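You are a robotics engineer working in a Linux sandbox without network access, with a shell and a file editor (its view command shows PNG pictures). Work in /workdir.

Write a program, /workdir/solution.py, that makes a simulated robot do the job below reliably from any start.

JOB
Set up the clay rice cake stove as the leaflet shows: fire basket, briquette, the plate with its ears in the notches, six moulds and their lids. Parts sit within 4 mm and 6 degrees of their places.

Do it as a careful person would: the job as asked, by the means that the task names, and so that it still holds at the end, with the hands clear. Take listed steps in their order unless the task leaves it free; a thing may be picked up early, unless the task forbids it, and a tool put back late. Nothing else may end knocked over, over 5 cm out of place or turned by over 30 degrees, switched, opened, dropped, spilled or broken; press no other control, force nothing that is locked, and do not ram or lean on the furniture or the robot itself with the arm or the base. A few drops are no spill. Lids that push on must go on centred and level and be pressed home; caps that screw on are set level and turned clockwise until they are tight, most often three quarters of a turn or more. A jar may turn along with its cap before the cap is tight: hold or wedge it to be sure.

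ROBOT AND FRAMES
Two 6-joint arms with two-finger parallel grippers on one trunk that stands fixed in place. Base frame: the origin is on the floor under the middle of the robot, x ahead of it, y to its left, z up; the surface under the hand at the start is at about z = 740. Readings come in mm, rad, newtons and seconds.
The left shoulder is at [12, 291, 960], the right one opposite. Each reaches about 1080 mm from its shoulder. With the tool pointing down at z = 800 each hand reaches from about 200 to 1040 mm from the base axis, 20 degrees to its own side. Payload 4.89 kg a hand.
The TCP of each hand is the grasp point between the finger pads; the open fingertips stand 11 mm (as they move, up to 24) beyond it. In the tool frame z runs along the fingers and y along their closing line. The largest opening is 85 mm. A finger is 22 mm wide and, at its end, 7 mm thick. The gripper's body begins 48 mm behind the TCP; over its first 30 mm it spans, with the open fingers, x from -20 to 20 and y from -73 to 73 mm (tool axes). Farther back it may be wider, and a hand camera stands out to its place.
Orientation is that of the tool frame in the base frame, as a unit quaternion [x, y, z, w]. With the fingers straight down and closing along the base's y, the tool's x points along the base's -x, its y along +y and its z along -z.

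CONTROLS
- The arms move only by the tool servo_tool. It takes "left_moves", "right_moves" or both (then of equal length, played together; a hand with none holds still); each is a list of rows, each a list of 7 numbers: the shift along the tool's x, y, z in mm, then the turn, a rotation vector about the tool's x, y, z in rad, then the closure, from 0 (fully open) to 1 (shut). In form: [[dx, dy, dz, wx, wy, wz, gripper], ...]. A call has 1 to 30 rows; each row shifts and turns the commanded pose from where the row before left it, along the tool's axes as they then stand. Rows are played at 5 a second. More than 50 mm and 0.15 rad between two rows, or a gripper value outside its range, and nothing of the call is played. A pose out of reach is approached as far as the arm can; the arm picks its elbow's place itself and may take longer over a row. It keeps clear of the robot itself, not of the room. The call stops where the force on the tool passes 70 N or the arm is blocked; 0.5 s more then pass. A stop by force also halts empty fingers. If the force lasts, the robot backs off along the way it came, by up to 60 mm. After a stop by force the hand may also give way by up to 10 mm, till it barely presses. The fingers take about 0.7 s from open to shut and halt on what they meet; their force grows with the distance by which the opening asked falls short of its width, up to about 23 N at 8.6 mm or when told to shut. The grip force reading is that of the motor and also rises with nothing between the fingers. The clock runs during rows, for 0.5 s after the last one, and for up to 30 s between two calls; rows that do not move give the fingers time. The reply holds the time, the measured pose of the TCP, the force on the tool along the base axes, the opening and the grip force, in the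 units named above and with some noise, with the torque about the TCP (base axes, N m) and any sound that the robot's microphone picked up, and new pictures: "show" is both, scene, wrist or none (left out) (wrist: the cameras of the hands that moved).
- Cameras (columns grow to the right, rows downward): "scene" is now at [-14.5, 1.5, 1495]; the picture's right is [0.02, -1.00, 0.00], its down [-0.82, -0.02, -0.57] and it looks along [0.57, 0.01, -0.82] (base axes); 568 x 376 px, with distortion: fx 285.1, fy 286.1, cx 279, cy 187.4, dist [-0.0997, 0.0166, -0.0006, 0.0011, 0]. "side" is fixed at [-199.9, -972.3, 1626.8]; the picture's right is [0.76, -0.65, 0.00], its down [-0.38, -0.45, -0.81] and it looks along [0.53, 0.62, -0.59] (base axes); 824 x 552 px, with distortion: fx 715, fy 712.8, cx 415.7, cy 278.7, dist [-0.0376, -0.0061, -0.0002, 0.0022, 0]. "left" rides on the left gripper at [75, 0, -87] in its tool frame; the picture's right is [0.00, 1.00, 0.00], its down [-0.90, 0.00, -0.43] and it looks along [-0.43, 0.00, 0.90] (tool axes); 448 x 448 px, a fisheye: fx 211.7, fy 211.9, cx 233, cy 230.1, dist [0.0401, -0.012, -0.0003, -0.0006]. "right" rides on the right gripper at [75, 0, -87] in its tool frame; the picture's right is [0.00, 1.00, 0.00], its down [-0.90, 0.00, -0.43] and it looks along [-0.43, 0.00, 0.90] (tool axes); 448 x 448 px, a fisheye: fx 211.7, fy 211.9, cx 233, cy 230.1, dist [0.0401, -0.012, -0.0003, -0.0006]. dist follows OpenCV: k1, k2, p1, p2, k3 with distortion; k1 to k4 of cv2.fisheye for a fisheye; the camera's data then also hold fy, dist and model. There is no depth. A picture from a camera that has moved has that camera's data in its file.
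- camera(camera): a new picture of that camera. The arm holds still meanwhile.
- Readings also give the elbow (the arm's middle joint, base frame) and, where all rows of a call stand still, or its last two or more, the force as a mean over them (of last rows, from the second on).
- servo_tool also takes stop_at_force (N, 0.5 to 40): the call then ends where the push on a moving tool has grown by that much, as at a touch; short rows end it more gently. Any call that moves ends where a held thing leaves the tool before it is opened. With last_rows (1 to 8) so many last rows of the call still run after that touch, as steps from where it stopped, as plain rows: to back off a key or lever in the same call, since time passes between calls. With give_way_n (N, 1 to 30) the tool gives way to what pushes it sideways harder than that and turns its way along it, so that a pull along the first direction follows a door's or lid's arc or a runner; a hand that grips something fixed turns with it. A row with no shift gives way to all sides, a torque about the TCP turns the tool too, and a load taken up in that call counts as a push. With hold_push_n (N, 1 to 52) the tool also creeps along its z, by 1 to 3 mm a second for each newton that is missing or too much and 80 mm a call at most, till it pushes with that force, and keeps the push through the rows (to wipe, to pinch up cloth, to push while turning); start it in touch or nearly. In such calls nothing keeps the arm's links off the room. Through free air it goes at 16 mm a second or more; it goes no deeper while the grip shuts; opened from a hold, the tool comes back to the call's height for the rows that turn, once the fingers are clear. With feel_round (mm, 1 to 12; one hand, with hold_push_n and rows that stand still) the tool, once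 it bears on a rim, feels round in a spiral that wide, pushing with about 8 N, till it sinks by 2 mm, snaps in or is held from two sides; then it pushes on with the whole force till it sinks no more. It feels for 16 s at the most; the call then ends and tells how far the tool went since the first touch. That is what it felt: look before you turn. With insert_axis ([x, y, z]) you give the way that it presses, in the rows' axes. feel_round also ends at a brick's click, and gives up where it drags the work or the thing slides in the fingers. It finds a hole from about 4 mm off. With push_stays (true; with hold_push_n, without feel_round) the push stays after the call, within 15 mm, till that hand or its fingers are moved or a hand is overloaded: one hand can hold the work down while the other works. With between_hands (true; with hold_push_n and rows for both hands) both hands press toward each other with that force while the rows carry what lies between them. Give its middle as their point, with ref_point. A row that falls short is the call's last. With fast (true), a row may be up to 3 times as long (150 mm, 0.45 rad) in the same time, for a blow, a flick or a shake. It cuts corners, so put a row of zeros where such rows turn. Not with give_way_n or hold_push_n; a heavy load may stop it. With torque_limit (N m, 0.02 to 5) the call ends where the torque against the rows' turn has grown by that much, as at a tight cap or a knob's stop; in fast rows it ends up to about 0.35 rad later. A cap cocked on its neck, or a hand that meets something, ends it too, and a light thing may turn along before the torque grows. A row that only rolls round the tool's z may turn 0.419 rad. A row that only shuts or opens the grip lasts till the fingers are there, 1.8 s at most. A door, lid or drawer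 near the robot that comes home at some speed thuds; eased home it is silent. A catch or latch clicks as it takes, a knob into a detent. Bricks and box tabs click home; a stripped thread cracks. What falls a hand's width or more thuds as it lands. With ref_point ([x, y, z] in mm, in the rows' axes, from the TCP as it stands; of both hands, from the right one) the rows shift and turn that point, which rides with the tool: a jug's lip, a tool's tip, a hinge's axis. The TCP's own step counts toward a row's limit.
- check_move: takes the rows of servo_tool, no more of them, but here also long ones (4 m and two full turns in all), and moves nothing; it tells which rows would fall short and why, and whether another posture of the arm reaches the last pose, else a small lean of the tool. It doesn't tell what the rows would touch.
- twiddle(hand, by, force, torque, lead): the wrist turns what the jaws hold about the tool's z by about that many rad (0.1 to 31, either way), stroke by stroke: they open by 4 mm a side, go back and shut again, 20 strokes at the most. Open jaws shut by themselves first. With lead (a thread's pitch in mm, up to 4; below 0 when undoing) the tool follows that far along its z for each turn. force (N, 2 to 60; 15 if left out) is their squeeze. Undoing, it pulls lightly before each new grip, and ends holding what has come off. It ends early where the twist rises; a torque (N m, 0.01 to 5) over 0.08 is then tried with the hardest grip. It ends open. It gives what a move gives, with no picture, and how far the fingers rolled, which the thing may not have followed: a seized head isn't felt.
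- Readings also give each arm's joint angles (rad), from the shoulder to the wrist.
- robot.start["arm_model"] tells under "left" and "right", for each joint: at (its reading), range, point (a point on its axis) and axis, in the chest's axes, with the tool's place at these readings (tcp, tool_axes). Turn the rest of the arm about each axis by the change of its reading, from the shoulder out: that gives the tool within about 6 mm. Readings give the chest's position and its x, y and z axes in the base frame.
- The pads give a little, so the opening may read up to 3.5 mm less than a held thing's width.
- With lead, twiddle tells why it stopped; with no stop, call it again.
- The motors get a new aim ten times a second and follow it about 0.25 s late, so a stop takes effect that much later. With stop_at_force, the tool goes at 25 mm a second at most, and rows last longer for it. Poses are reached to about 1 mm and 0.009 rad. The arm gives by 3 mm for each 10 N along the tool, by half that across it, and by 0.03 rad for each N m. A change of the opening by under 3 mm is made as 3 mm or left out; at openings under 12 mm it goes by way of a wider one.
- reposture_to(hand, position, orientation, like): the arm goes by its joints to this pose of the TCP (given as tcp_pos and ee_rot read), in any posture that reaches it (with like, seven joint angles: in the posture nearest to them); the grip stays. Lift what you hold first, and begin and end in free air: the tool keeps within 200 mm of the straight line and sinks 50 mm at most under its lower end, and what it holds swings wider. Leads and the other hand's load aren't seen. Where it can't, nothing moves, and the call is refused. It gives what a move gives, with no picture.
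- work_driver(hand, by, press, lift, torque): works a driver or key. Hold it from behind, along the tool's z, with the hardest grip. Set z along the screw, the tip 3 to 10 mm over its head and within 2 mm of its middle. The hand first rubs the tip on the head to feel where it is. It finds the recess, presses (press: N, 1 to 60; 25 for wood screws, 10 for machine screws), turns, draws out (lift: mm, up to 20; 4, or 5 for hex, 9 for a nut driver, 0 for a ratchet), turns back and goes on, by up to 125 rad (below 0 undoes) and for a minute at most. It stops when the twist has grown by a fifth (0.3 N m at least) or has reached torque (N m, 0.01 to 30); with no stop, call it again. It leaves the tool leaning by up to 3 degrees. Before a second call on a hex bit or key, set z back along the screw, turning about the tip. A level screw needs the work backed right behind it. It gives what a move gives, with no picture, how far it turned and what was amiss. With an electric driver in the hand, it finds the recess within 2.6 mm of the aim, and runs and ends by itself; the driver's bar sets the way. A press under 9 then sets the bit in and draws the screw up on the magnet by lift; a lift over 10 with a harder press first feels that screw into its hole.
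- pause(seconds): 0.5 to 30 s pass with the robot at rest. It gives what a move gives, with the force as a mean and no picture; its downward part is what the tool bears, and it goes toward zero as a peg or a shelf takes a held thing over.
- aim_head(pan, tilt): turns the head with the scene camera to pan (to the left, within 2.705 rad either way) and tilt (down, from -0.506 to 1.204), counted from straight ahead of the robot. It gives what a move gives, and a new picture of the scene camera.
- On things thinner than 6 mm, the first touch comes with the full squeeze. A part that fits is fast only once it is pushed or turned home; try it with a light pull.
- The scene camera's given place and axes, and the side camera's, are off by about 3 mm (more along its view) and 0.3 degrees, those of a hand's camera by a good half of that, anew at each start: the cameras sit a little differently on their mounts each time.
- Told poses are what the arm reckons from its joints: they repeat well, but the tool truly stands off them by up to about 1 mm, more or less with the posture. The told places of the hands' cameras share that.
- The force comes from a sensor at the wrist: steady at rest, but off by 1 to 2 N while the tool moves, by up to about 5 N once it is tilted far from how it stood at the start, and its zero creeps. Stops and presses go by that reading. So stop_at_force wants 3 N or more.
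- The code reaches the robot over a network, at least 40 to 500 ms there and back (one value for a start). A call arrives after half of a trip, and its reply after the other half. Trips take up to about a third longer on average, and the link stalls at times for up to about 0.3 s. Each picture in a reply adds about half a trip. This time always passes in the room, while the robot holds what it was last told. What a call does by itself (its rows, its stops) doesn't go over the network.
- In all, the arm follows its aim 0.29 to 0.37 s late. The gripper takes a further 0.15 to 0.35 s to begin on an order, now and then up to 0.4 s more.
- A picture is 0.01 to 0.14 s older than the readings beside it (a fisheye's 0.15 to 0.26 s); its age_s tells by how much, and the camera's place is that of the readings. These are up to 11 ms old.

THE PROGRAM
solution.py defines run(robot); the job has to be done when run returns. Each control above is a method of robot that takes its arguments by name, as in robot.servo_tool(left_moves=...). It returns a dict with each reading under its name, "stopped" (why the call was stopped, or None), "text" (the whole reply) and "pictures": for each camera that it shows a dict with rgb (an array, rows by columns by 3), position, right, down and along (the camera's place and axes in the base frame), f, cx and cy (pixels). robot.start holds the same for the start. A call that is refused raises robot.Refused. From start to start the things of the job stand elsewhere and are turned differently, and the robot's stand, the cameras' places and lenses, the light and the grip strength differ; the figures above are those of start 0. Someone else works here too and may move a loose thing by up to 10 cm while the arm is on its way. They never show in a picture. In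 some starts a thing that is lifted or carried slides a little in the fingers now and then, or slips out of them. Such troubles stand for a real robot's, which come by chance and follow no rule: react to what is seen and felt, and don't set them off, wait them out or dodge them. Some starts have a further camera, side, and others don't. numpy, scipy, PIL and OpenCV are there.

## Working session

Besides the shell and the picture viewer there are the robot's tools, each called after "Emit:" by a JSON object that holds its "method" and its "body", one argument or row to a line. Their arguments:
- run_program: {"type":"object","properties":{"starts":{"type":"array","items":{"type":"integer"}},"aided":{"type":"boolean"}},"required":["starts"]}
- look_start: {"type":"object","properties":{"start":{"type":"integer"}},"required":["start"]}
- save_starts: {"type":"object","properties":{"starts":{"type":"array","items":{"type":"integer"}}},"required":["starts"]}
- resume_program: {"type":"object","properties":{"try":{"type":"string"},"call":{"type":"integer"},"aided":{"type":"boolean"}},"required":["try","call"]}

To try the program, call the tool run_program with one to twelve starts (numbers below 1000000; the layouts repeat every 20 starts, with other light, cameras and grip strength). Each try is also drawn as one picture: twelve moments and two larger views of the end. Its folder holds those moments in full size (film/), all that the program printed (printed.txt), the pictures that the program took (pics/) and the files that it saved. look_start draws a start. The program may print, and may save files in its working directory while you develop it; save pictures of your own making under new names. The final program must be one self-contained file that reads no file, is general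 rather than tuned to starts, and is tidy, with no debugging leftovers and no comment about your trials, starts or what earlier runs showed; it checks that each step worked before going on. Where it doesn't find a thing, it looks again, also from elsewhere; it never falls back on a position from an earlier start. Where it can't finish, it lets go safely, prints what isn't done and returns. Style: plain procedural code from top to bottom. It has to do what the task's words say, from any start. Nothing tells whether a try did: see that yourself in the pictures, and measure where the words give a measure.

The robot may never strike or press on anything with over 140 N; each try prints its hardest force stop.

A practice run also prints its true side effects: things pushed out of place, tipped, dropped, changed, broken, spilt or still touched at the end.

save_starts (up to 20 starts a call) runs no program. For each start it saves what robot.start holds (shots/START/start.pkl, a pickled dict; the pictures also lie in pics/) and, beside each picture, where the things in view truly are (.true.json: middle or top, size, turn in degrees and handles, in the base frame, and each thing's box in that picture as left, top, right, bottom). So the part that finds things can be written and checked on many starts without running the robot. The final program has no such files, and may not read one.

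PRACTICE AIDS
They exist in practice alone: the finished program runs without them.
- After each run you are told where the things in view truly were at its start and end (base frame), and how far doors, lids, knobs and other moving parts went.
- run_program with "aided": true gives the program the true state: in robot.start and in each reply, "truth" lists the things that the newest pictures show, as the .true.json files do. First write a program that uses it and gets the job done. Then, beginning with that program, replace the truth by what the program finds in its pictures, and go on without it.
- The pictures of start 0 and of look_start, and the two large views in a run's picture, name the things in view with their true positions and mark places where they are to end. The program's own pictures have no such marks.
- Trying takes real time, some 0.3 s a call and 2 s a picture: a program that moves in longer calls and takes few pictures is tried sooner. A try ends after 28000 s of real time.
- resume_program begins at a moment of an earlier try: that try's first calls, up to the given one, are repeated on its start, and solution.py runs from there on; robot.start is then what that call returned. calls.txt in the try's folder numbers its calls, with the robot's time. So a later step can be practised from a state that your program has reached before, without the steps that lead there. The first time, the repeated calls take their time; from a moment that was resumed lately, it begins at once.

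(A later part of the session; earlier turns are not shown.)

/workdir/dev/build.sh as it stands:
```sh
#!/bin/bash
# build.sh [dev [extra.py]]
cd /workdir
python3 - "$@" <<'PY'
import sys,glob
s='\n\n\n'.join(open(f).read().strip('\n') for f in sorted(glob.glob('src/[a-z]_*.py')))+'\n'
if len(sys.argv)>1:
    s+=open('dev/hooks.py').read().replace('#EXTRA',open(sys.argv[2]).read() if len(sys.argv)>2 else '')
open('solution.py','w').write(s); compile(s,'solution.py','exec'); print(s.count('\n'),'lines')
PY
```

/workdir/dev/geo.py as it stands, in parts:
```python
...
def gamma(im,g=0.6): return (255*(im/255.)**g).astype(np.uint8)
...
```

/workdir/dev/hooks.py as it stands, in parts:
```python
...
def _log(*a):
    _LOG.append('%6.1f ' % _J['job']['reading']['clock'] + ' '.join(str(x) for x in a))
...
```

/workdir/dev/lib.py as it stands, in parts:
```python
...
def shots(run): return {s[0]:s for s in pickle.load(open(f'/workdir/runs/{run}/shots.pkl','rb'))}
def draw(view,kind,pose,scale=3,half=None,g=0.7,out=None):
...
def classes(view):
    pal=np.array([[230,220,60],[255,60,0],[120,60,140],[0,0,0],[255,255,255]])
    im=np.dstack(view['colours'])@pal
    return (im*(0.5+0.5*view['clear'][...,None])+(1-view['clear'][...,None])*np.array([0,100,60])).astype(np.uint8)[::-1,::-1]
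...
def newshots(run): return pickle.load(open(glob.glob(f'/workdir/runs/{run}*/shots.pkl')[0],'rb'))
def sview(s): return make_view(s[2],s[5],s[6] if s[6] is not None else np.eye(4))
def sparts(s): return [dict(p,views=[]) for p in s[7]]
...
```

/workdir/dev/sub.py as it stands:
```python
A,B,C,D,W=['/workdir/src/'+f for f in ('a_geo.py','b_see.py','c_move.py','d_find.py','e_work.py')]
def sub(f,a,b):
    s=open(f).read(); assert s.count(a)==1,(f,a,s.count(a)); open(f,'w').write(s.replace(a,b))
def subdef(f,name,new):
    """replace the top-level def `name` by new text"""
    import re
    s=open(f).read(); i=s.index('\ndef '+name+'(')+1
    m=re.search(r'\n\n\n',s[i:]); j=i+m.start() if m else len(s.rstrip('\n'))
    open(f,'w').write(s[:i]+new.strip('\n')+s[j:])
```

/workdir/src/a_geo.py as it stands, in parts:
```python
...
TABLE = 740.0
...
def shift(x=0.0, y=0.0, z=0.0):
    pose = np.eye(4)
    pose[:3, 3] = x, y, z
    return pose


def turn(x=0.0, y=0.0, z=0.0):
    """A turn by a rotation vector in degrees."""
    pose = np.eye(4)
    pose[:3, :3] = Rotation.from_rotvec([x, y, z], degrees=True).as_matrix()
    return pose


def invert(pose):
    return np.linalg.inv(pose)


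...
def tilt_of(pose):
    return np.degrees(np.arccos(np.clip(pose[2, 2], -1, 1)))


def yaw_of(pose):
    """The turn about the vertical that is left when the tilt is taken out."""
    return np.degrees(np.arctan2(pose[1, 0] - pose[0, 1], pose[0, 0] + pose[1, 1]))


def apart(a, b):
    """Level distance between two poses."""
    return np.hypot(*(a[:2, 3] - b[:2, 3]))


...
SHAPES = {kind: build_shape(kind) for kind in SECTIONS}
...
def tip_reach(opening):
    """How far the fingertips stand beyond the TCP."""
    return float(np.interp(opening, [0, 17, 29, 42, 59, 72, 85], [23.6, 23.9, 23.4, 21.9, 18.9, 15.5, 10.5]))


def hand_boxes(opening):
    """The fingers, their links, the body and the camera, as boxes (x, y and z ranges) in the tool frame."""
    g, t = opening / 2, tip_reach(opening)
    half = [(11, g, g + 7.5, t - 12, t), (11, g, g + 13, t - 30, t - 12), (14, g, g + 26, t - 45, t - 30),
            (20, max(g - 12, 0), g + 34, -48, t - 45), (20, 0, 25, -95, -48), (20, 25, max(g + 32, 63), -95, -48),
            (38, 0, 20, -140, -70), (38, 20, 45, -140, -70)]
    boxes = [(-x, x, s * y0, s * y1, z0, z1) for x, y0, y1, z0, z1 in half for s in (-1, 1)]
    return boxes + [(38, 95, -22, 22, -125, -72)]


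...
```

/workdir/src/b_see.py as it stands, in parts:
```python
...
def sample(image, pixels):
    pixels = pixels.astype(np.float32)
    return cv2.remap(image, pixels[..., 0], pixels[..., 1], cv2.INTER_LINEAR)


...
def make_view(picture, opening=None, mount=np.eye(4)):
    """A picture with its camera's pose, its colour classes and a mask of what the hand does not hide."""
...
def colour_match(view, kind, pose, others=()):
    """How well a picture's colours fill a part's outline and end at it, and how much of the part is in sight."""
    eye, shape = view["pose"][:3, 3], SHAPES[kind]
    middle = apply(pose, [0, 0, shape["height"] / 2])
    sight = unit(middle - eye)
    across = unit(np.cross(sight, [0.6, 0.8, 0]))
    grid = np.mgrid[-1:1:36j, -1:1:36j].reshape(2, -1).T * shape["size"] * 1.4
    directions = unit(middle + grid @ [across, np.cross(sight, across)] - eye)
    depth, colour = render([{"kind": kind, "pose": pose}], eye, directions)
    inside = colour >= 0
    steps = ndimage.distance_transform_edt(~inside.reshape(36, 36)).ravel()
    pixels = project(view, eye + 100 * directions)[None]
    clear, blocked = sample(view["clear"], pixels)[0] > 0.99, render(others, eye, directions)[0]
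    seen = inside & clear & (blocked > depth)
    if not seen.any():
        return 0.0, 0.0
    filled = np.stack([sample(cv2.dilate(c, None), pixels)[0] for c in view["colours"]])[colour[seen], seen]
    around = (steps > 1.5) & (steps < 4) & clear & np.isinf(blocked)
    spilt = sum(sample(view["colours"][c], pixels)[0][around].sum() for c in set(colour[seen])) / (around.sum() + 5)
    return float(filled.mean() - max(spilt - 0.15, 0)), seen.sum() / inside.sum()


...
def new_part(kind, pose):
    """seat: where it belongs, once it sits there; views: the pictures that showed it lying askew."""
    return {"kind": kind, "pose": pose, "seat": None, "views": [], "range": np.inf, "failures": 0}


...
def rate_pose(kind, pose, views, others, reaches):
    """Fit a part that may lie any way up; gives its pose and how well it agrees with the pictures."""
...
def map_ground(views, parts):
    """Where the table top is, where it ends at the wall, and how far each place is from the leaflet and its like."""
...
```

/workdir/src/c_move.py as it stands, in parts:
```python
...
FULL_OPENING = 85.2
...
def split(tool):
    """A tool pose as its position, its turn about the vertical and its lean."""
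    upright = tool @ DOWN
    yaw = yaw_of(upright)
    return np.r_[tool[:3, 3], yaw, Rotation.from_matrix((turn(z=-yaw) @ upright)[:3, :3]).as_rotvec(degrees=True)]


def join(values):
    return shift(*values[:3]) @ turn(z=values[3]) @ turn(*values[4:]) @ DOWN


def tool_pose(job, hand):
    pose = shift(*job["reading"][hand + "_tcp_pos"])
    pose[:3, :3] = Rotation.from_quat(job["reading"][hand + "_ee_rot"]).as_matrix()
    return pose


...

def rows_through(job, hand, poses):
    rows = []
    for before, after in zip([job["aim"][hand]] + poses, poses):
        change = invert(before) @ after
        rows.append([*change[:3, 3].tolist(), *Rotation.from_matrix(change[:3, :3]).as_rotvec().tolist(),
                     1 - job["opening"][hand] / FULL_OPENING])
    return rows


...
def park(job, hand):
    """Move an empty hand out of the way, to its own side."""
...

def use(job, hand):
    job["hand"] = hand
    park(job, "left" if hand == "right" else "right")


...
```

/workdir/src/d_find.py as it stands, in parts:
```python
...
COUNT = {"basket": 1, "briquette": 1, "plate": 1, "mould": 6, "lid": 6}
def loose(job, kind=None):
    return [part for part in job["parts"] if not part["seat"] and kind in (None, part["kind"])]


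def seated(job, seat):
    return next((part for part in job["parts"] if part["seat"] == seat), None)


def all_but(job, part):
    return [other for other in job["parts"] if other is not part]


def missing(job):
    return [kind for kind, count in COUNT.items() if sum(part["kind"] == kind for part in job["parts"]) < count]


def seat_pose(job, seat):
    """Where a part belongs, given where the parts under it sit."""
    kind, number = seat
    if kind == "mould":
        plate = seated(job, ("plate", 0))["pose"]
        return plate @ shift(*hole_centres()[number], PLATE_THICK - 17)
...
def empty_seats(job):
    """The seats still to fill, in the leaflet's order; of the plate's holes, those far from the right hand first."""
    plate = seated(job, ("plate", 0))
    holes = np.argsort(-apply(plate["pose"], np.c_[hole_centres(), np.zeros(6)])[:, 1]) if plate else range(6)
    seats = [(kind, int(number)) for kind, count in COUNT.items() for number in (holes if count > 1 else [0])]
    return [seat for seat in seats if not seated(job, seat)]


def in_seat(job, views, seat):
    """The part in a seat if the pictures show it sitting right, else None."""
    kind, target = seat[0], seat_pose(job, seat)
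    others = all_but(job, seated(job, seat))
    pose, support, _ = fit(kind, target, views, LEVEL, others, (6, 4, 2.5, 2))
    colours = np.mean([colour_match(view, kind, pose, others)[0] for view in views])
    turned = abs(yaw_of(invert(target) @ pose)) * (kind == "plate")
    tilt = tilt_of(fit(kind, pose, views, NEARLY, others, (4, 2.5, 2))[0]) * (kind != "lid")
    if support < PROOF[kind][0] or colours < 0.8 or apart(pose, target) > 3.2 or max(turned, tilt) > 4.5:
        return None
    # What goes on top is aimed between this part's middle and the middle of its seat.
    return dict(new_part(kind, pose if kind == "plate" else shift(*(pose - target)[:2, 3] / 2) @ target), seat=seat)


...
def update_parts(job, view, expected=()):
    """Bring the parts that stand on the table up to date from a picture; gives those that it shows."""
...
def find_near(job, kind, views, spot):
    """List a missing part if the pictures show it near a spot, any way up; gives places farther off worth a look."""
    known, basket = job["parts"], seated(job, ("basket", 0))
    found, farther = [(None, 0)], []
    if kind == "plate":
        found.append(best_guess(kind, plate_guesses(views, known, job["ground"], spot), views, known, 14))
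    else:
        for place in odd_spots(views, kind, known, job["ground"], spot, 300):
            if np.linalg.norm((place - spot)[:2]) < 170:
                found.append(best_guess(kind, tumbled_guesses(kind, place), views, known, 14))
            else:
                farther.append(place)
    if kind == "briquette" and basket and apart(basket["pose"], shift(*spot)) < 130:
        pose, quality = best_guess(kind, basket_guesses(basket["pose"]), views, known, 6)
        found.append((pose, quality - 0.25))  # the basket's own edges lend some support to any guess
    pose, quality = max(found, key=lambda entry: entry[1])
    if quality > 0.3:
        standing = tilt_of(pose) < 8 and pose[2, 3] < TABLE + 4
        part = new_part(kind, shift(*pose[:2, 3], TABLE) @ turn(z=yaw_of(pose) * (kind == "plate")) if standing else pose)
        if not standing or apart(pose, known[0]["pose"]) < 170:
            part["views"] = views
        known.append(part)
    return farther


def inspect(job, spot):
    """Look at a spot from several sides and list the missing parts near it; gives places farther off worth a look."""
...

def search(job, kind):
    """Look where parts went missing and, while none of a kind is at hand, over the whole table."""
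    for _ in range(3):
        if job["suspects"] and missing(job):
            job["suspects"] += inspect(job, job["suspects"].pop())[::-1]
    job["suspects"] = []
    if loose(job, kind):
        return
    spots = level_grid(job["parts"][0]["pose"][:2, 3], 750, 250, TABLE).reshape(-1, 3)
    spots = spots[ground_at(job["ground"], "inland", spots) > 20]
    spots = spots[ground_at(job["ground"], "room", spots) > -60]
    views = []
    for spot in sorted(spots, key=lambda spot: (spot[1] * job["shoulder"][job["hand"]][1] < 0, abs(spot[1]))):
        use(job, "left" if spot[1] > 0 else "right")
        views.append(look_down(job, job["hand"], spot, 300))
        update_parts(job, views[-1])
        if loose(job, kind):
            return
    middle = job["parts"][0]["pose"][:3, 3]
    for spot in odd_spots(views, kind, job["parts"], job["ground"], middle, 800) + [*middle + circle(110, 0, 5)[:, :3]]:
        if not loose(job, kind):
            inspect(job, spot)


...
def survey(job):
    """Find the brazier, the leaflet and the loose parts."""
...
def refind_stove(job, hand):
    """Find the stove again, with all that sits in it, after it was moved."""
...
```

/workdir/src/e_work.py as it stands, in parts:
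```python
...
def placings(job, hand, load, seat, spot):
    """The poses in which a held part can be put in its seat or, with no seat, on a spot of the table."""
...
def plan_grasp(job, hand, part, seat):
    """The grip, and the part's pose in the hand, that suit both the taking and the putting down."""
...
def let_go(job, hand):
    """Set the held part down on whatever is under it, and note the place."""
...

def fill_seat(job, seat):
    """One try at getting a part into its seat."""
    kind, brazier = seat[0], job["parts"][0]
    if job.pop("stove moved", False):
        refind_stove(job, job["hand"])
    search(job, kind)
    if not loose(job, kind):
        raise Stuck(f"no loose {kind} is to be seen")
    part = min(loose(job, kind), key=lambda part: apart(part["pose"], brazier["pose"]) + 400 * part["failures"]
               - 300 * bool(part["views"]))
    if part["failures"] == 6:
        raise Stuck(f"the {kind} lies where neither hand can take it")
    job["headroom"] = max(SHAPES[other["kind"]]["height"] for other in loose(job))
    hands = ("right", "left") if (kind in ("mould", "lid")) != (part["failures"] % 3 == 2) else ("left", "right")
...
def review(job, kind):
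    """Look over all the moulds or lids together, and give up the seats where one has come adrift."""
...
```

```bash
cd /workdir && sed -n 205,235p runs/015_start48/log.txt | cut -c1-200; cat > dev/t42.py <<'E'
from lib import *
S=newshots('015_start48')
ims=[]
for t in (430.6,482.1):
    s=[x for x in S if abs(x[0]-t)<.2][0]; v=sview(s); P=sparts(s)
    part=[p for p in P if p['kind']=='mould' and not p['seat'] and p['pose'][2,3]>800][0]
    others=[p for p in P if p is not part]
    pose,q=rate_pose('mould',part['pose'],[v],others,(5,3,2,2))
    print(q,pose[:3,3],colour_match(v,'mould',part['pose'],others),colour_match(v,'mould',pose,others))
    ims+=[draw(v,'mould',part['pose'],half=110,out=440),cv2.resize(classes(v),(440,440))]
Image.fromarray(np.vstack([np.hstack(ims[:2]),np.hstack(ims[2:])])).save('o.png')
E
cd dev && python3 t42.py
```

```text
 495.9    move right True 9 [343.7  65.4 870.    0.    0.   -0.    0. ] top 956 miss [ 0.4 -0.6 -0.2  0.   0.  -0.1  0. ] F [-0.4, 0.5, 0.3] op 85.2 
 499.7    move right True 9 [ 394.4 -107.1  870.     0.     0.    -0.     0. ] top 918 miss [ 0.5 -0.5  0.   0.   0.  -0.1  0. ] F [-0.1, 0.1, 0.2] op 85.2 
 499.7   seat ('mould', 4) False [0.18, 0.17] target err [ 17.9  26.5 -17.6] tilt 0/0
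 499.7   seat ('mould', 1) False [0.27, 0.27] target err [ 36.3 -61.8   0.4] tilt 0/0
 499.7   seat ('mould', 5) False [0.18, 0.31] target err [ 53.5 -36.4 -17.6] tilt 0/0
 499.7   seat ('mould', 0) False [0.25, 0.25] target err [  -0.3 -124.     0.4] tilt 0/0
 499.7   lying mould [423.4  15.8 860. ] [418.6  16.1 854. ] q 0.62 err [ 0.6  0.2 -0. ] tilt 0/0 cpu 9.1
 499.7   lying mould [428.4  50.8 836. ] [438.6  55.3 848.6] q 0.06 err [ 15.6  26.  -15.4] tilt 71/0 cpu 9.0
 499.7   lying mould [453.4 -14.2 836. ] [451.2 -10.8 847.8] q 0.10 err [ 32.2 -33.9  -8. ] tilt 28/0 cpu 8.1
 499.7   lying mould [458.4  35.8 860. ] [464.3  38.3 855.1] q 0.10 err [46.5 23.8  1. ] tilt 6/0 cpu 9.7
 499.7 INSPECT [418.4  15.8 854. ] views 5 missing [] farther 0
 499.7 PLAN ('mould', 4) right [418.6  16.1 854. ] tilt 0 (array([418.7,  16.2, 890.6,  30. ,  -0. ,   0.1,   0. ]), 76, np.True_) cpu 1.5
 533.7    move right True 8 [418.7  16.2 935.6  30.   -0.    0.1   0. ] top 947 miss [ 0.1 -0.8 -0.1  0.2  0.  -0.1 -0. ] F [-0.2, 0.7, 0.6] op 76.0 
 537.4    move right True 2 [418.4  16.9 890.7  30.    0.3  -0.2  -0. ] top 931 miss [ 0.7 -1.1 -0.3  0.3  0.1 -0.  -0. ] F [0.1, 0.9, 0.6] op 76.0 
 540.0    forget mould [418.5  16.3 853.9]
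 541.7    move right True 1 [418.4  16.9 915.7  30.    0.3  -0.2  -0. ] top 916 miss [ 0.4 -1.2 -0.1  0.3  0.1 -0.  -0. ] F [-0.2, 0.5, -0.4] op 58.0 
 541.7   load (array([ 0.7, -0.5, 36.6]), array([-0.4,  0.2]), 'err [0.5 0.2 0. ] tilt 0/0', 'sup 0.97')
 541.7 take True [418.5  16.3 853.9] cpu 0.6
 544.5    move right True 2 [436.1  43.1 911.6  29.5   0.2  -0.4  -0. ] top 912 miss [ 0.3 -1.2 -0.6  0.1 -0.1 -0.1  0. ] F [-0.2, 0.4, -0.8] op 58.0 
 544.5   load (array([ 0.9, -0.6, 36. ]), array([-0.5,  0.4]), 'err [0.1 0.1 1. ] tilt 0/0', 'sup 0.98')
 544.5   stove True sup 0.85 err [1.4 0.2 0.9] tilt 0/0 yaw -0.6
 547.2    move right True 2 [436.3  43.7 889.1  29.4   0.4  -0.5  -0. ] top 910 miss [ 0.2 -0.6 -0.4  0.1 -0.3 -0.   0. ] F [0.0, 0.5, 0.7] op 58.0 
 549.7    move right False 10 [436.4  43.2 864.9  29.4   0.4  -0.5  -0. ] top 888 miss [ 0.1 -0.8  9.   0.1 -0.3 -0.   0. ] F [-0.6, 0.9, 1.1] op 58.0 stopped in row 8 (right hand): the force on the t
 549.7   gap 1.4
 553.0    move right True 1 [436.2  42.1 918.9  29.5   0.1  -0.5   0. ] top 919 miss [ 0.2  0.2  0.2  0.   0.4 -0.2 -0. ] F [-0.1, 0.7, -0.4] op 66.0 
 553.0   seat ('mould', 4) (array([-0.4, -0.5]), 'err [ 0.  -0.4  0.4] tilt 0/0') [0.97, 0.95] target err [ 0.2 -0.1  0.4] tilt 0/0
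 553.0 PLAN ('mould', 1) right [ 673.4 -293.9  740. ] tilt 0 (array([ 673.4, -293.9,  776.7,    0. ,    0. ,   -0. ,    0. ]), 76, np.True_) cpu 1.1
 559.5    move right True 14 [ 673.4 -293.9  821.7    0.     0.    -0.     0. ] top 935 miss [-0.1  0.2 -1.5 -0.   0.5  0.2  0. ] F [-0.3, 0.5, 1.6] op 76.0 
 563.0    move right True 2 [ 673.9 -293.9  778.1    0.     0.    -0.     0. ] top 818 miss [-0.5  0.  -1.3 -0.1  0.5  0.2  0. ] F [-0.2, 0.6, 0.8] op 76.0 
 565.5    forget mould [ 673.8 -293.8  740. ]
 567.3    move right True 1 [ 673.9 -293.9  803.1    0.     0.    -0.     0. ] top 803 miss [-0.1  0.1 -1.5 -0.1  0.5  0.2  0. ] F [-1.3, 0.5, -0.7] op 56.4 
0.2795972527016881 [417.40611226  15.77045026 855.21554616] (0.7131023943424225, np.float64(1.0)) (0.5396347013386813, np.float64(1.0))
0.31690004212579764 [417.64392524  16.33485377 855.0519202 ] (0.5604935912524953, np.float64(1.0)) (0.573780870437622, np.float64(1.0))
```

View /workdir/dev/o.png

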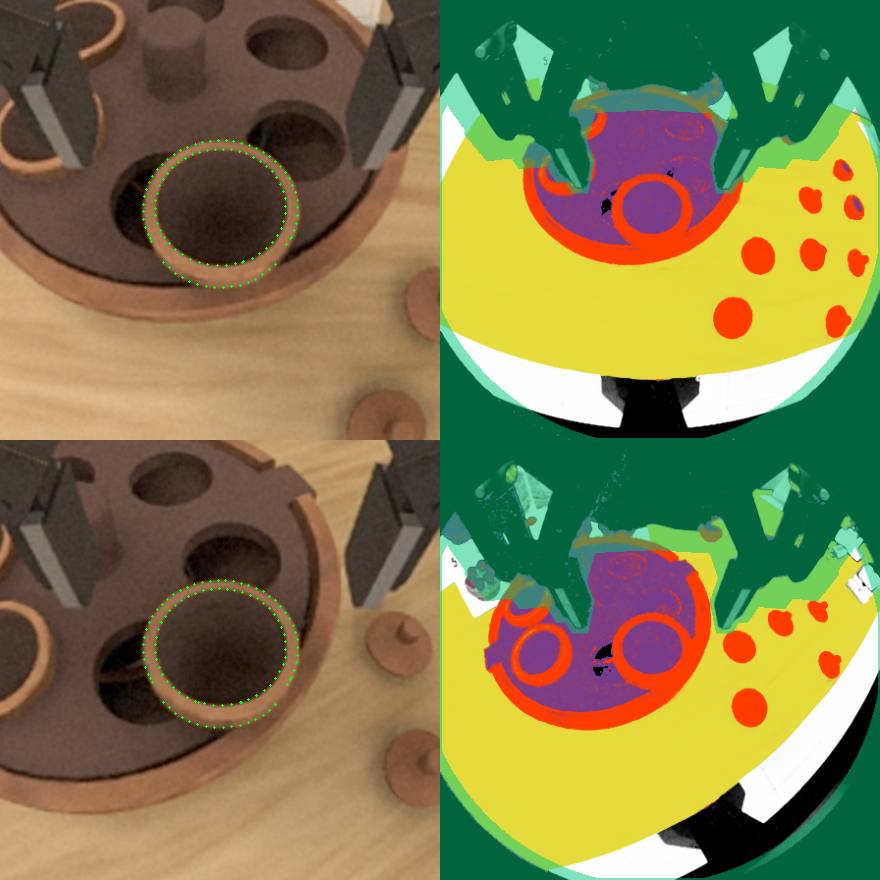

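```bash
cd /workdir/dev && cat > p9.py <<'E'
from sub import *
sub(B,"""    around = (steps > 1.5) & (steps < 4) & clear & np.isinf(blocked)
    spilt = sum(sample(view["colours"][c], pixels)[0][around].sum() for c in set(colour[seen])) / (around.sum() + 5)
""","""    free = ndimage.binary_erosion(np.isinf(blocked).reshape(36, 36), border_value=1).ravel()
    around = (steps > 1.5) & (steps < 4) & clear & free
    spilt = sum(sample(view["colours"][c], pixels)[0][around].sum() for c in set(colour[seen])) / max(around.sum(), 50)
""")
sub(A,"""            (20, max(g - 12, 0), g + 34, -48, t - 45), (20, 0, 25, -95, -48), (20, 25, max(g + 32, 63), -95, -48),
            (38, 0, 20, -140, -70), (38, 20, 45, -140, -70)]""","""            (20, max(g - 12, 0), g + 34, -48, t - 45), (14, 30, 53, -48, -36), (14, 30, 63, -95, -48),
            (20, 0, 25, -95, -48), (20, 25, max(g + 32, 45), -95, -48),
            (38, 0, 20, -140, -70), (38, 20, 45, -140, -70)]""")
sub(D,"apart(pose, target) > 3.2","apart(pose, target) > 3.0")
E
python3 p9.py && python3 t42.py && cat t32.py | head -40
```

```text
0.8394683660127203 [417.40611226  15.77045026 855.21554616] (0.9380643367767334, np.float64(1.0)) (0.9350516200065613, np.float64(1.0))
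0.8217642385467616 [417.64392524  16.33485377 855.0519202 ] (0.9311927556991577, np.float64(1.0)) (0.92397141456604, np.float64(1.0))
from lib import *
np.set_printoptions(precision=0,suppress=True,linewidth=200)
class R:
    def check_move(self,**k): return {'text':'every row is in reach'}
rng=np.random.default_rng(int(sys.argv[1])); runs=sorted(glob.glob('../runs/012_*'))
cases=[('mould',0),('mould',58),('mould',90),('mould',180),('lid',0),('lid',129),('briquette',0),('briquette',90),('basket',0),('basket',79)]
st=pickle.load(open('../shots/0/start.pkl','rb'))
sh={h:np.add(st['chest position'],st['arm_model'][h]['point'][0]) for h in ('left','right')}
res=collections.defaultdict(list)
for d in runs[int(sys.argv[1])::2]:
    S=pickle.load(open(d+'/shots.pkl','rb')); V=[sview(s) for s in S[:10]]; g=map_ground(V,sparts(S[10]))
    for kind,tilt in cases*2:
        want={'basket':1,'briquette':2,'mould':rng.integers(4,9),'lid':rng.integers(10,15)}[kind]
        c=[s for s in S[10:] if sum(bool(p['seat']) for p in s[7])==want]
        if not c: continue
        s=c[-1]; parts=sparts(s); b=parts[0]['pose'][:3,3]
        job={'robot':R(),'parts':parts,'shoulder':sh,'aim':{h:s[4] for h in sh},'opening':{h:76 for h in sh},'reading':{h+'_opening':85 for h in sh},'headroom':35,'ground':g,'tried':[]}
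        while True:
            xy=b[:2]+([rng.uniform(-230,130),rng.uniform(-330,30)] if kind in('mould','lid') else [rng.uniform(-230,0),rng.uniform(-60,330)])
            P=turn(z=rng.uniform(0,360))@turn(y=tilt); pts=apply(P,SHAPES[kind]['curves'][:,:3]); P=shift(*xy,TABLE-pts[:,2].min())@P
            pts=apply(P,SHAPES[kind]['curves'][:,:3])
            if gaps(job,pts,parts,20)[2:].min(initial=20)>0.5 and np.linalg.norm(xy-b[:2])>100 and all(apart(P,p['pose'])>SHAPES[p['kind']]['radius']*.8 for p in parts): break
        part=dict(new_part(kind,P),views=[1]*(tilt>0)); parts.append(part); seat=[x for x in empty_seats(job) if x[0]==kind][0]
        t=time.process_time(); plan=None
        for h in (('right','left') if kind in('mould','lid') else ('left','right')):
            plan=plan_grasp(job,h,part,seat)
            if plan: break
        res[kind,tilt].append(bool(plan)); res['cpu'].append(time.process_time()-t)
        if not plan: print('NONE',kind,tilt,'brazier',b[:2],'rel',xy-b[:2],'r',np.linalg.norm(xy-b[:2]).round(),'axis',P[:3,2]*100,'gap',gaps(job,pts,parts[:-1],40)[2:].min(initial=40).round())
for k,v in res.items(): print(k,sum(v),len(v))
print(max(res['cpu']))
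```

```bash
cd /workdir/dev && cat > t43.py <<'E'
from lib import *
np.set_printoptions(precision=0,suppress=True,linewidth=200)
class R:
    def check_move(self,**k): return {'text':'every row is in reach'}
st=pickle.load(open('../shots/0/start.pkl','rb'))
sh={h:np.add(st['chest position'],st['arm_model'][h]['point'][0]) for h in ('left','right')}
for d in sorted(glob.glob('../runs/01[245]_*')):
    S=pickle.load(open(d+'/shots.pkl','rb')); V=[sview(s) for s in S[:10]]; g=map_ground(V,sparts(S[10]))
    s=S[10]; parts=sparts(s)
    job={'robot':R(),'parts':parts,'shoulder':sh,'aim':{h:s[4] for h in sh},'opening':{h:76 for h in sh},'reading':{h+'_opening':85 for h in sh},'headroom':35,'ground':g,'tried':[]}
    part=loose(job,'basket')[0]
    load,tool,wide=plan_grasp(job,'left',part,('basket',0))
    job['parts']=all_but(job,part); out=[]
    for sag,dz in((0,0),(-3,0),(-4.2,-2)):
        pads=shift(z=tip_reach(3)-8); L=dict(load); L['pose']=shift(z=dz)@pads@turn(x=-sag)@invert(pads)@load['pose']
        r=placings(job,'left',L,('basket',0),None)
        out.append((round(r[0][0]),split(r[0][1]@invert(L['pose']))[3:5]) if r else None)
    print(d[-11:],'yaw %.0f'%yaw_of(parts[0]['pose']),parts[0]['pose'][:2,3],split(tool)[2:],L['pose'][:3,3],out)
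E
python3 t43.py
```

```text
012_start21 yaw 90 [756. -10.] [781.   0. -11.  -0.  -0.] [  0. -42.  45.] [(18, array([ -0., -11.])), (13, array([-0., -8.])), (17, array([-0., -7.]))]
012_start22 yaw 90 [608.  -9.] [781.   0. -11.  -0.  -0.] [  0. -42.  45.] [(18, array([ -0., -11.])), (13, array([-0., -8.])), (17, array([-0., -7.]))]
012_start23 yaw 90 [605. -11.] [781.   0. -11.  -0.  -0.] [  0. -42.  45.] [(18, array([  0., -11.])), (13, array([ 0., -8.])), (17, array([ 0., -7.]))]
012_start24 yaw -90 [506. -10.] [781. -15. -11.  -0.  -0.] [  0. -42.  45.] [(18, array([ -0., -11.])), (13, array([-0., -8.])), (17, array([-0., -7.]))]
012_start25 yaw 90 [557.  90.] [781.   0. -11.  -0.  -0.] [  0. -42.  45.] [(18, array([ -0., -11.])), (13, array([-0., -8.])), (17, array([-0., -7.]))]
012_start27 yaw 90 [507. -59.] [781.   0. -11.  -0.  -0.] [  0. -42.  45.] [(18, array([ -0., -11.])), (13, array([-0., -8.])), (17, array([-0., -7.]))]
012_start28 yaw -90 [507.  41.] [781. -15. -11.  -0.  -0.] [  0. -42.  45.] [(18, array([ -0., -11.])), (13, array([-0., -8.])), (17, array([-0., -7.]))]
012_start29 yaw -90 [558. 141.] [781.   0. -11.  -0.  -0.] [  0. -42.  45.] [(18, array([ -0., -11.])), (13, array([-0., -8.])), (17, array([-0., -7.]))]
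014_start37 yaw -90 [557.  40.] [781.   0. -11.  -0.  -0.] [  0. -42.  45.] [(18, array([ -0., -11.])), (13, array([-0., -8.])), (17, array([-0., -7.]))]
014_start38 yaw -90 [607. 139.] [781.   0. -11.  -0.  -0.] [  0. -42.  45.] [(18, array([ -0., -11.])), (13, array([-0., -8.])), (17, array([-0., -7.]))]
014_start39 yaw -90 [457.  90.] [781. -45. -11.  -0.   0.] [  0. -42.  45.] [(18, array([ -0., -11.])), (13, array([-0., -8.])), (17, array([-0., -7.]))]
014_start40 yaw -90 [557.  40.] [781.   0. -11.  -0.  -0.] [  0. -42.  45.] [(18, array([  0., -11.])), (13, array([ 0., -8.])), (17, array([ 0., -7.]))]
014_start42 yaw -90 [607. -11.] [781.   0. -11.  -0.  -0.] [  0. -42.  45.] [(18, array([ -0., -11.])), (13, array([-0., -8.])), (17, array([-0., -7.]))]
014_start43 yaw 90 [607. -10.] [781.   0. -11.  -0.  -0.] [  0. -42.  45.] [(18, array([  0., -11.])), (13, array([ 0., -8.])), (17, array([ 0., -7.]))]
015_start38 yaw -90 [607. 139.] [781.   0. -11.  -0.  -0.] [  0. -42.  45.] [(18, array([ -0., -11.])), (13, array([-0., -8.])), (17, array([-0., -7.]))]
015_start40 yaw -90 [557.  40.] [781.   0. -11.  -0.  -0.] [  0. -42.  45.] [(18, array([  0., -11.])), (13, array([ 0., -8.])), (17, array([ 0., -7.]))]
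015_start42 yaw -90 [607. -11.] [781.   0. -11.  -0.  -0.] [  0. -42.  45.] [(18, array([ -0., -11.])), (13, array([-0., -8.])), (17, array([-0., -7.]))]
015_start44 yaw -90 [506. -10.] [781. -15. -11.  -0.  -0.] [  0. -42.  45.] [(18, array([ -0., -11.])), (13, array([-0., -8.])), (17, array([-0., -7.]))]
015_start45 yaw -90 [557.  89.] [781.   0. -11.  -0.  -0.] [  0. -42.  45.] [(18, array([ -0., -11.])), (13, array([-0., -8.])), (17, array([-0., -7.]))]
015_start46 yaw -90 [558.  40.] [781.  30. -11.  -0.   0.] [  0. -42.  45.] [(18, array([ -0., -11.])), (13, array([-0., -8.])), (17, array([-0., -7.]))]
015_start47 yaw 90 [508. -60.] [781.   0. -11.  -0.  -0.] [  0. -42.  45.] [(18, array([ -0., -11.])), (13, array([-0., -8.])), (17, array([-0., -7.]))]
015_start48 yaw -90 [507.  39.] [781. -15. -11.  -0.  -0.] [  0. -42.  45.] [(18, array([ -0., -11.])), (13, array([-0., -8.])), (17, array([-0., -7.]))]
```

```bash
cd /workdir/dev && python3 - <<'E'
s=open('t43.py').read()
s=s.replace("for sag,dz in((0,0),(-3,0),(-4.2,-2)):","for sag,dz in((3,51),(4.2,49.5),(5,48)):").replace("        r=placings","        L['pose'][:3,3]=0,-37.7,dz\n        r=placings")
open('t43.py','w').write(s)
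E
python3 t43.py | cut -c1-12,60-
```

```text
012_start21   0. -38.  48.] [(28, array([ -0., -14.])), None, None]
012_start22   0. -38.  48.] [(28, array([ -0., -14.])), None, None]
012_start23   0. -38.  48.] [(28, array([  0., -14.])), None, None]
012_start24 [  0. -38.  48.] [(28, array([ -0., -14.])), None, None]
012_start25   0. -38.  48.] [(28, array([ -0., -14.])), None, None]
012_start27   0. -38.  48.] [(28, array([ -0., -14.])), None, None]
012_start28 [  0. -38.  48.] [(28, array([ -0., -14.])), None, None]
012_start29 [  0. -38.  48.] [(28, array([ -0., -14.])), None, None]
014_start37 [  0. -38.  48.] [(28, array([ -0., -14.])), None, None]
014_start38 [  0. -38.  48.] [(28, array([ -0., -14.])), None, None]
014_start39 [  0. -38.  48.] [(28, array([ -0., -14.])), None, None]
014_start40 [  0. -38.  48.] [(28, array([  0., -14.])), None, None]
014_start42 [  0. -38.  48.] [(28, array([ -0., -14.])), None, None]
014_start43   0. -38.  48.] [(28, array([  0., -14.])), None, None]
015_start38 [  0. -38.  48.] [(28, array([ -0., -14.])), None, None]
015_start40 [  0. -38.  48.] [(28, array([  0., -14.])), None, None]
015_start42 [  0. -38.  48.] [(28, array([ -0., -14.])), None, None]
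015_start44 [  0. -38.  48.] [(28, array([ -0., -14.])), None, None]
015_start45 [  0. -38.  48.] [(28, array([ -0., -14.])), None, None]
015_start46 [  0. -38.  48.] [(28, array([ -0., -14.])), None, None]
015_start47   0. -38.  48.] [(28, array([ -0., -14.])), None, None]
015_start48 [  0. -38.  48.] [(28, array([ -0., -14.])), None, None]
```

```bash
cd /workdir/dev && cat > p9.py <<'E'
from sub import *
sub(A,"""            (20, max(g - 12, 0), g + 34, -48, t - 45), (14, 30, 53, -48, -36), (14, 30, 63, -95, -48),
            (20, 0, 25, -95, -48), (20, 25, max(g + 32, 45), -95, -48),
            (38, 0, 20, -140, -70), (38, 20, 45, -140, -70)]""","""            (20, max(g - 12, 0), g + 22, -48, t - 45), (14, g, g + 31, -48, t - 45), (14, g, g + 36, -48, t - 52),
            (14, 30, 51, -48, -39), (14, 30, 63, -95, -48), (20, 0, 25, -95, -48), (20, 25, max(g + 32, 45), -95, -48),
            (38, 0, 20, -140, -70), (38, 20, 45, -140, -70)]""")
E
python3 p9.py; python3 t43.py | cut -c1-12,60- | head -5
cat > t44.py <<'E'
from lib import *
S=newshots('015_start38')
ims=[]
for op in (3,30,58,85):
    s=min(S[10:],key=lambda x:abs(x[5]-op))
    v=sview(s); im=gamma(v['rgb'],0.5).astype(float); im[v['clear']<.5]*=[.6,1.3,.6]
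    ims.append(cv2.resize(np.clip(im,0,255).astype(np.uint8)[224:],None,fx=1.3,fy=1.3,interpolation=cv2.INTER_CUBIC))
Image.fromarray(np.vstack([np.hstack(ims[:2]),np.hstack(ims[2:])])).save('/workdir/dev/o.png')
E
python3 t44.py
```

```text
012_start21   0. -38.  48.] [(22, array([ -0., -14.])), (31, array([ -0., -15.])), None]
012_start22   0. -38.  48.] [(22, array([ -0., -14.])), (31, array([ -0., -15.])), None]
012_start23   0. -38.  48.] [(22, array([  0., -14.])), (31, array([  0., -15.])), None]
012_start24 [  0. -38.  48.] [(22, array([ -0., -14.])), (31, array([ -0., -15.])), None]
012_start25   0. -38.  48.] [(22, array([ -0., -14.])), (31, array([ -0., -15.])), None]
```

View /workdir/dev/o.png

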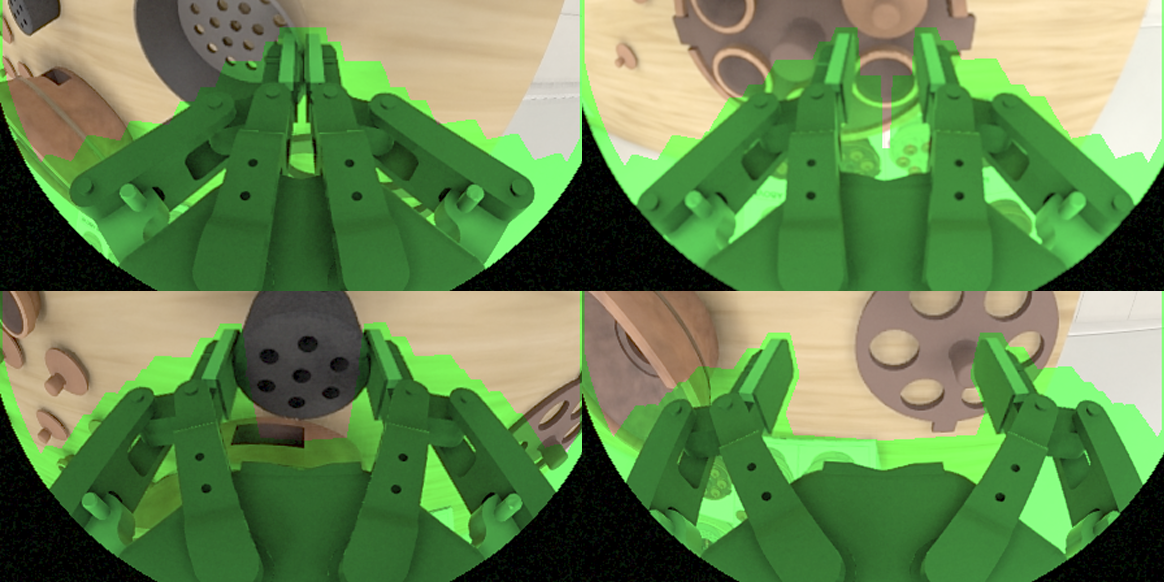

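```bash
cd /workdir && awk 'length>120{print FILENAME": "FNR": "length": "$0}' src/*.py; dev/build.sh; python3 -m pyflakes solution.py 2>&1 | head; python3 - <<'E'
import ast,re
s=open('/workdir/solution.py').read(); t=ast.parse(s)
names=[n.name for n in t.body if isinstance(n,ast.FunctionDef)]+[x.id for n in t.body if isinstance(n,ast.Assign) for y in n.targets for x in ast.walk(y) if isinstance(x,ast.Name)]
for n in names:
    c=len(re.findall(r'\b'+n+r'\b',s))
    if c<2: print('unused',n)
print([n.name for n in t.body if isinstance(n,ast.FunctionDef) and not ast.get_docstring(n)])
E
```

```text
src/d_find.py: 112: 122:         part = new_part(kind, shift(*pose[:2, 3], TABLE) @ turn(z=yaw_of(pose) * (kind == "plate")) if standing else pose)
src/e_work.py: 302: 121:     job = {"robot": robot, "reading": robot.start, "parts": [], "suspects": [], "tried": [], "mount": {}, "hand": "left",
src/e_work.py: 303: 122:            "bumps": 0, "load": None, "headroom": SHAPES["plate"]["height"], "opening": dict.fromkeys(hands, FULL_OPENING),
1501 lines
python3.13: No module named pyflakes
unused run
['shift', 'invert', 'apply', 'unit', 'tilt_of', 'line', 'project', 'sample', 'nudge', 'level_grid', 'filled_hull', 'ground_at', 'join', 'tool_pose', 'opening_of', 'rows_through', 'set_fingers', 'look', 'hand_points', 'use', 'loose', 'seated', 'all_but', 'missing', 'run']
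```

```bash
cd /workdir/dev && cat > p10.py <<'E'
from sub import *
sub(D,"""        standing = tilt_of(pose) < 8 and pose[2, 3] < TABLE + 4
        part = new_part(kind, shift(*pose[:2, 3], TABLE) @ turn(z=yaw_of(pose) * (kind == "plate")) if standing else pose)
""","""        standing = tilt_of(pose) < 8 and pose[2, 3] < TABLE + 4
        if standing:
            pose = shift(*pose[:2, 3], TABLE) @ turn(z=yaw_of(pose) * (kind == "plate"))
        part = new_part(kind, pose)
""")
sub(D,'''def missing(job):
    return [kind for kind, count in COUNT.items() if sum(part["kind"] == kind for part in job["parts"]) < count]
''','''def missing(job):
    """The kinds of which not every part is accounted for."""
    return [kind for kind, count in COUNT.items() if sum(part["kind"] == kind for part in job["parts"]) < count]


def wanting(job, kind):
    """Whether a part of a kind is still needed while none is at hand."""
    return kind in missing(job) and not loose(job, kind)
''')
sub(D,"""    job["suspects"] = []
    if loose(job, kind):
        return
""","""    job["suspects"] = []
    if not wanting(job, kind):
        return
""")
sub(D,"""        update_parts(job, views[-1])
        if loose(job, kind):
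            return
""","""        update_parts(job, views[-1])
        if not wanting(job, kind):
            return
""")
sub(D,"""        if not loose(job, kind):
            inspect(job, spot)
""","""        if wanting(job, kind):
            inspect(job, spot)
""")
sub(W,"""    search(job, kind)
    if not loose(job, kind):
""","""    search(job, kind)
    if seated(job, seat):
        return
    if not loose(job, kind):
""")
sub(C,'''def use(job, hand):
''','''def use(job, hand):
    """Work with this hand from now on, the other one being out of its way."""
''')
sub(C,'''def rows_through(job, hand, poses):
''','''def rows_through(job, hand, poses):
    """Rows for servo_tool that lead from the hand's last aim through these poses."""
''')
subdef(W,'run','''
def new_job(robot):
    """All that is known about the hands, the table and the parts."""
    start, hands = robot.start, ("left", "right")
    job = {
        "robot": robot,
        "reading": start,
        "shoulder": {hand: np.add(start["chest position"], start["arm_model"][hand]["point"][0]) for hand in hands},
        "opening": dict.fromkeys(hands, FULL_OPENING),  # as last asked
        "mount": {},  # each hand camera's error, once measured
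        "hand": "left",  # the one at work
        "load": None,  # what it holds
        "ground": map_ground([make_view(start["pictures"][hand], FULL_OPENING) for hand in hands], []),
        "parts": [],  # the brazier first
        "headroom": SHAPES["plate"]["height"],  # of the tallest loose part
        "suspects": [],  # places where a missing part may be
        "tried": [],  # grips that failed
        "bumps": 0,
        "stove moved": False,
    }
    job["aim"] = {hand: tool_pose(job, hand) for hand in hands}
    return job


def run(robot):
    job = new_job(robot)
    reviews_left = {"mould": 3, "lid": 3}
    try:
        survey(job)
        for _ in range(60):
            if not empty_seats(job):
                break
            kind, number = empty_seats(job)[0]
            fill_seat(job, (kind, number))
            if reviews_left.get(kind) and all(seat[0] != kind for seat in empty_seats(job)):
                reviews_left[kind] -= 1
                review(job, kind)
    except (Stuck, robot.Refused) as trouble:
        print("Stopping:", trouble)
    if job["load"]:
        let_go(job, job["hand"])
    for hand in job["aim"]:
        park(job, hand)
    undone = collections.Counter(kind for kind, _ in empty_seats(job))
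    if undone:
        print("Not in place:", ", ".join(f"{count} x {kind}" for kind, count in undone.items()))
    else:
        print("The stove is set up.")
''')
sub(W,"""    if job.pop("stove moved", False):
        refind_stove(job, job["hand"])
""","""    if job["stove moved"]:
        job["stove moved"] = False
        refind_stove(job, job["hand"])
""")
sub(W,'''def fill_seat(job, seat):''','''# ---------------------------------------------------------------- the job

def fill_seat(job, seat):''')
E
python3 p10.py; cd ..; dev/build.sh dev; awk 'length>120{print FILENAME": "FNR": "length": "$0}' src/*.py
```

```text
1589 lines
```

```bash
cd /workdir && cat > dev/x_seat.py <<'E'
# practice only: make the one-picture seat check say no at times, to exercise the second look
_in_seat0 = in_seat; _n = collections.Counter()
def in_seat(job, views, seat):
    if 'rng' not in _J: _J['rng'] = np.random.default_rng(int(job['robot'].start['pictures']['left']['rgb'].sum()))
    r = _in_seat0(job, views, seat); _n[seat] += 1
    last = sum(s[0] == seat[0] for s in empty_seats(job)) == 1
    if len(views) == 1 and _n[seat] == 1 and _J['rng'].random() < (0.7 if last else 0.15):
        _log('NOTE refused', seat); return None
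    return r
E
dev/build.sh dev dev/x_seat.py
```

```text
1598 lines
```

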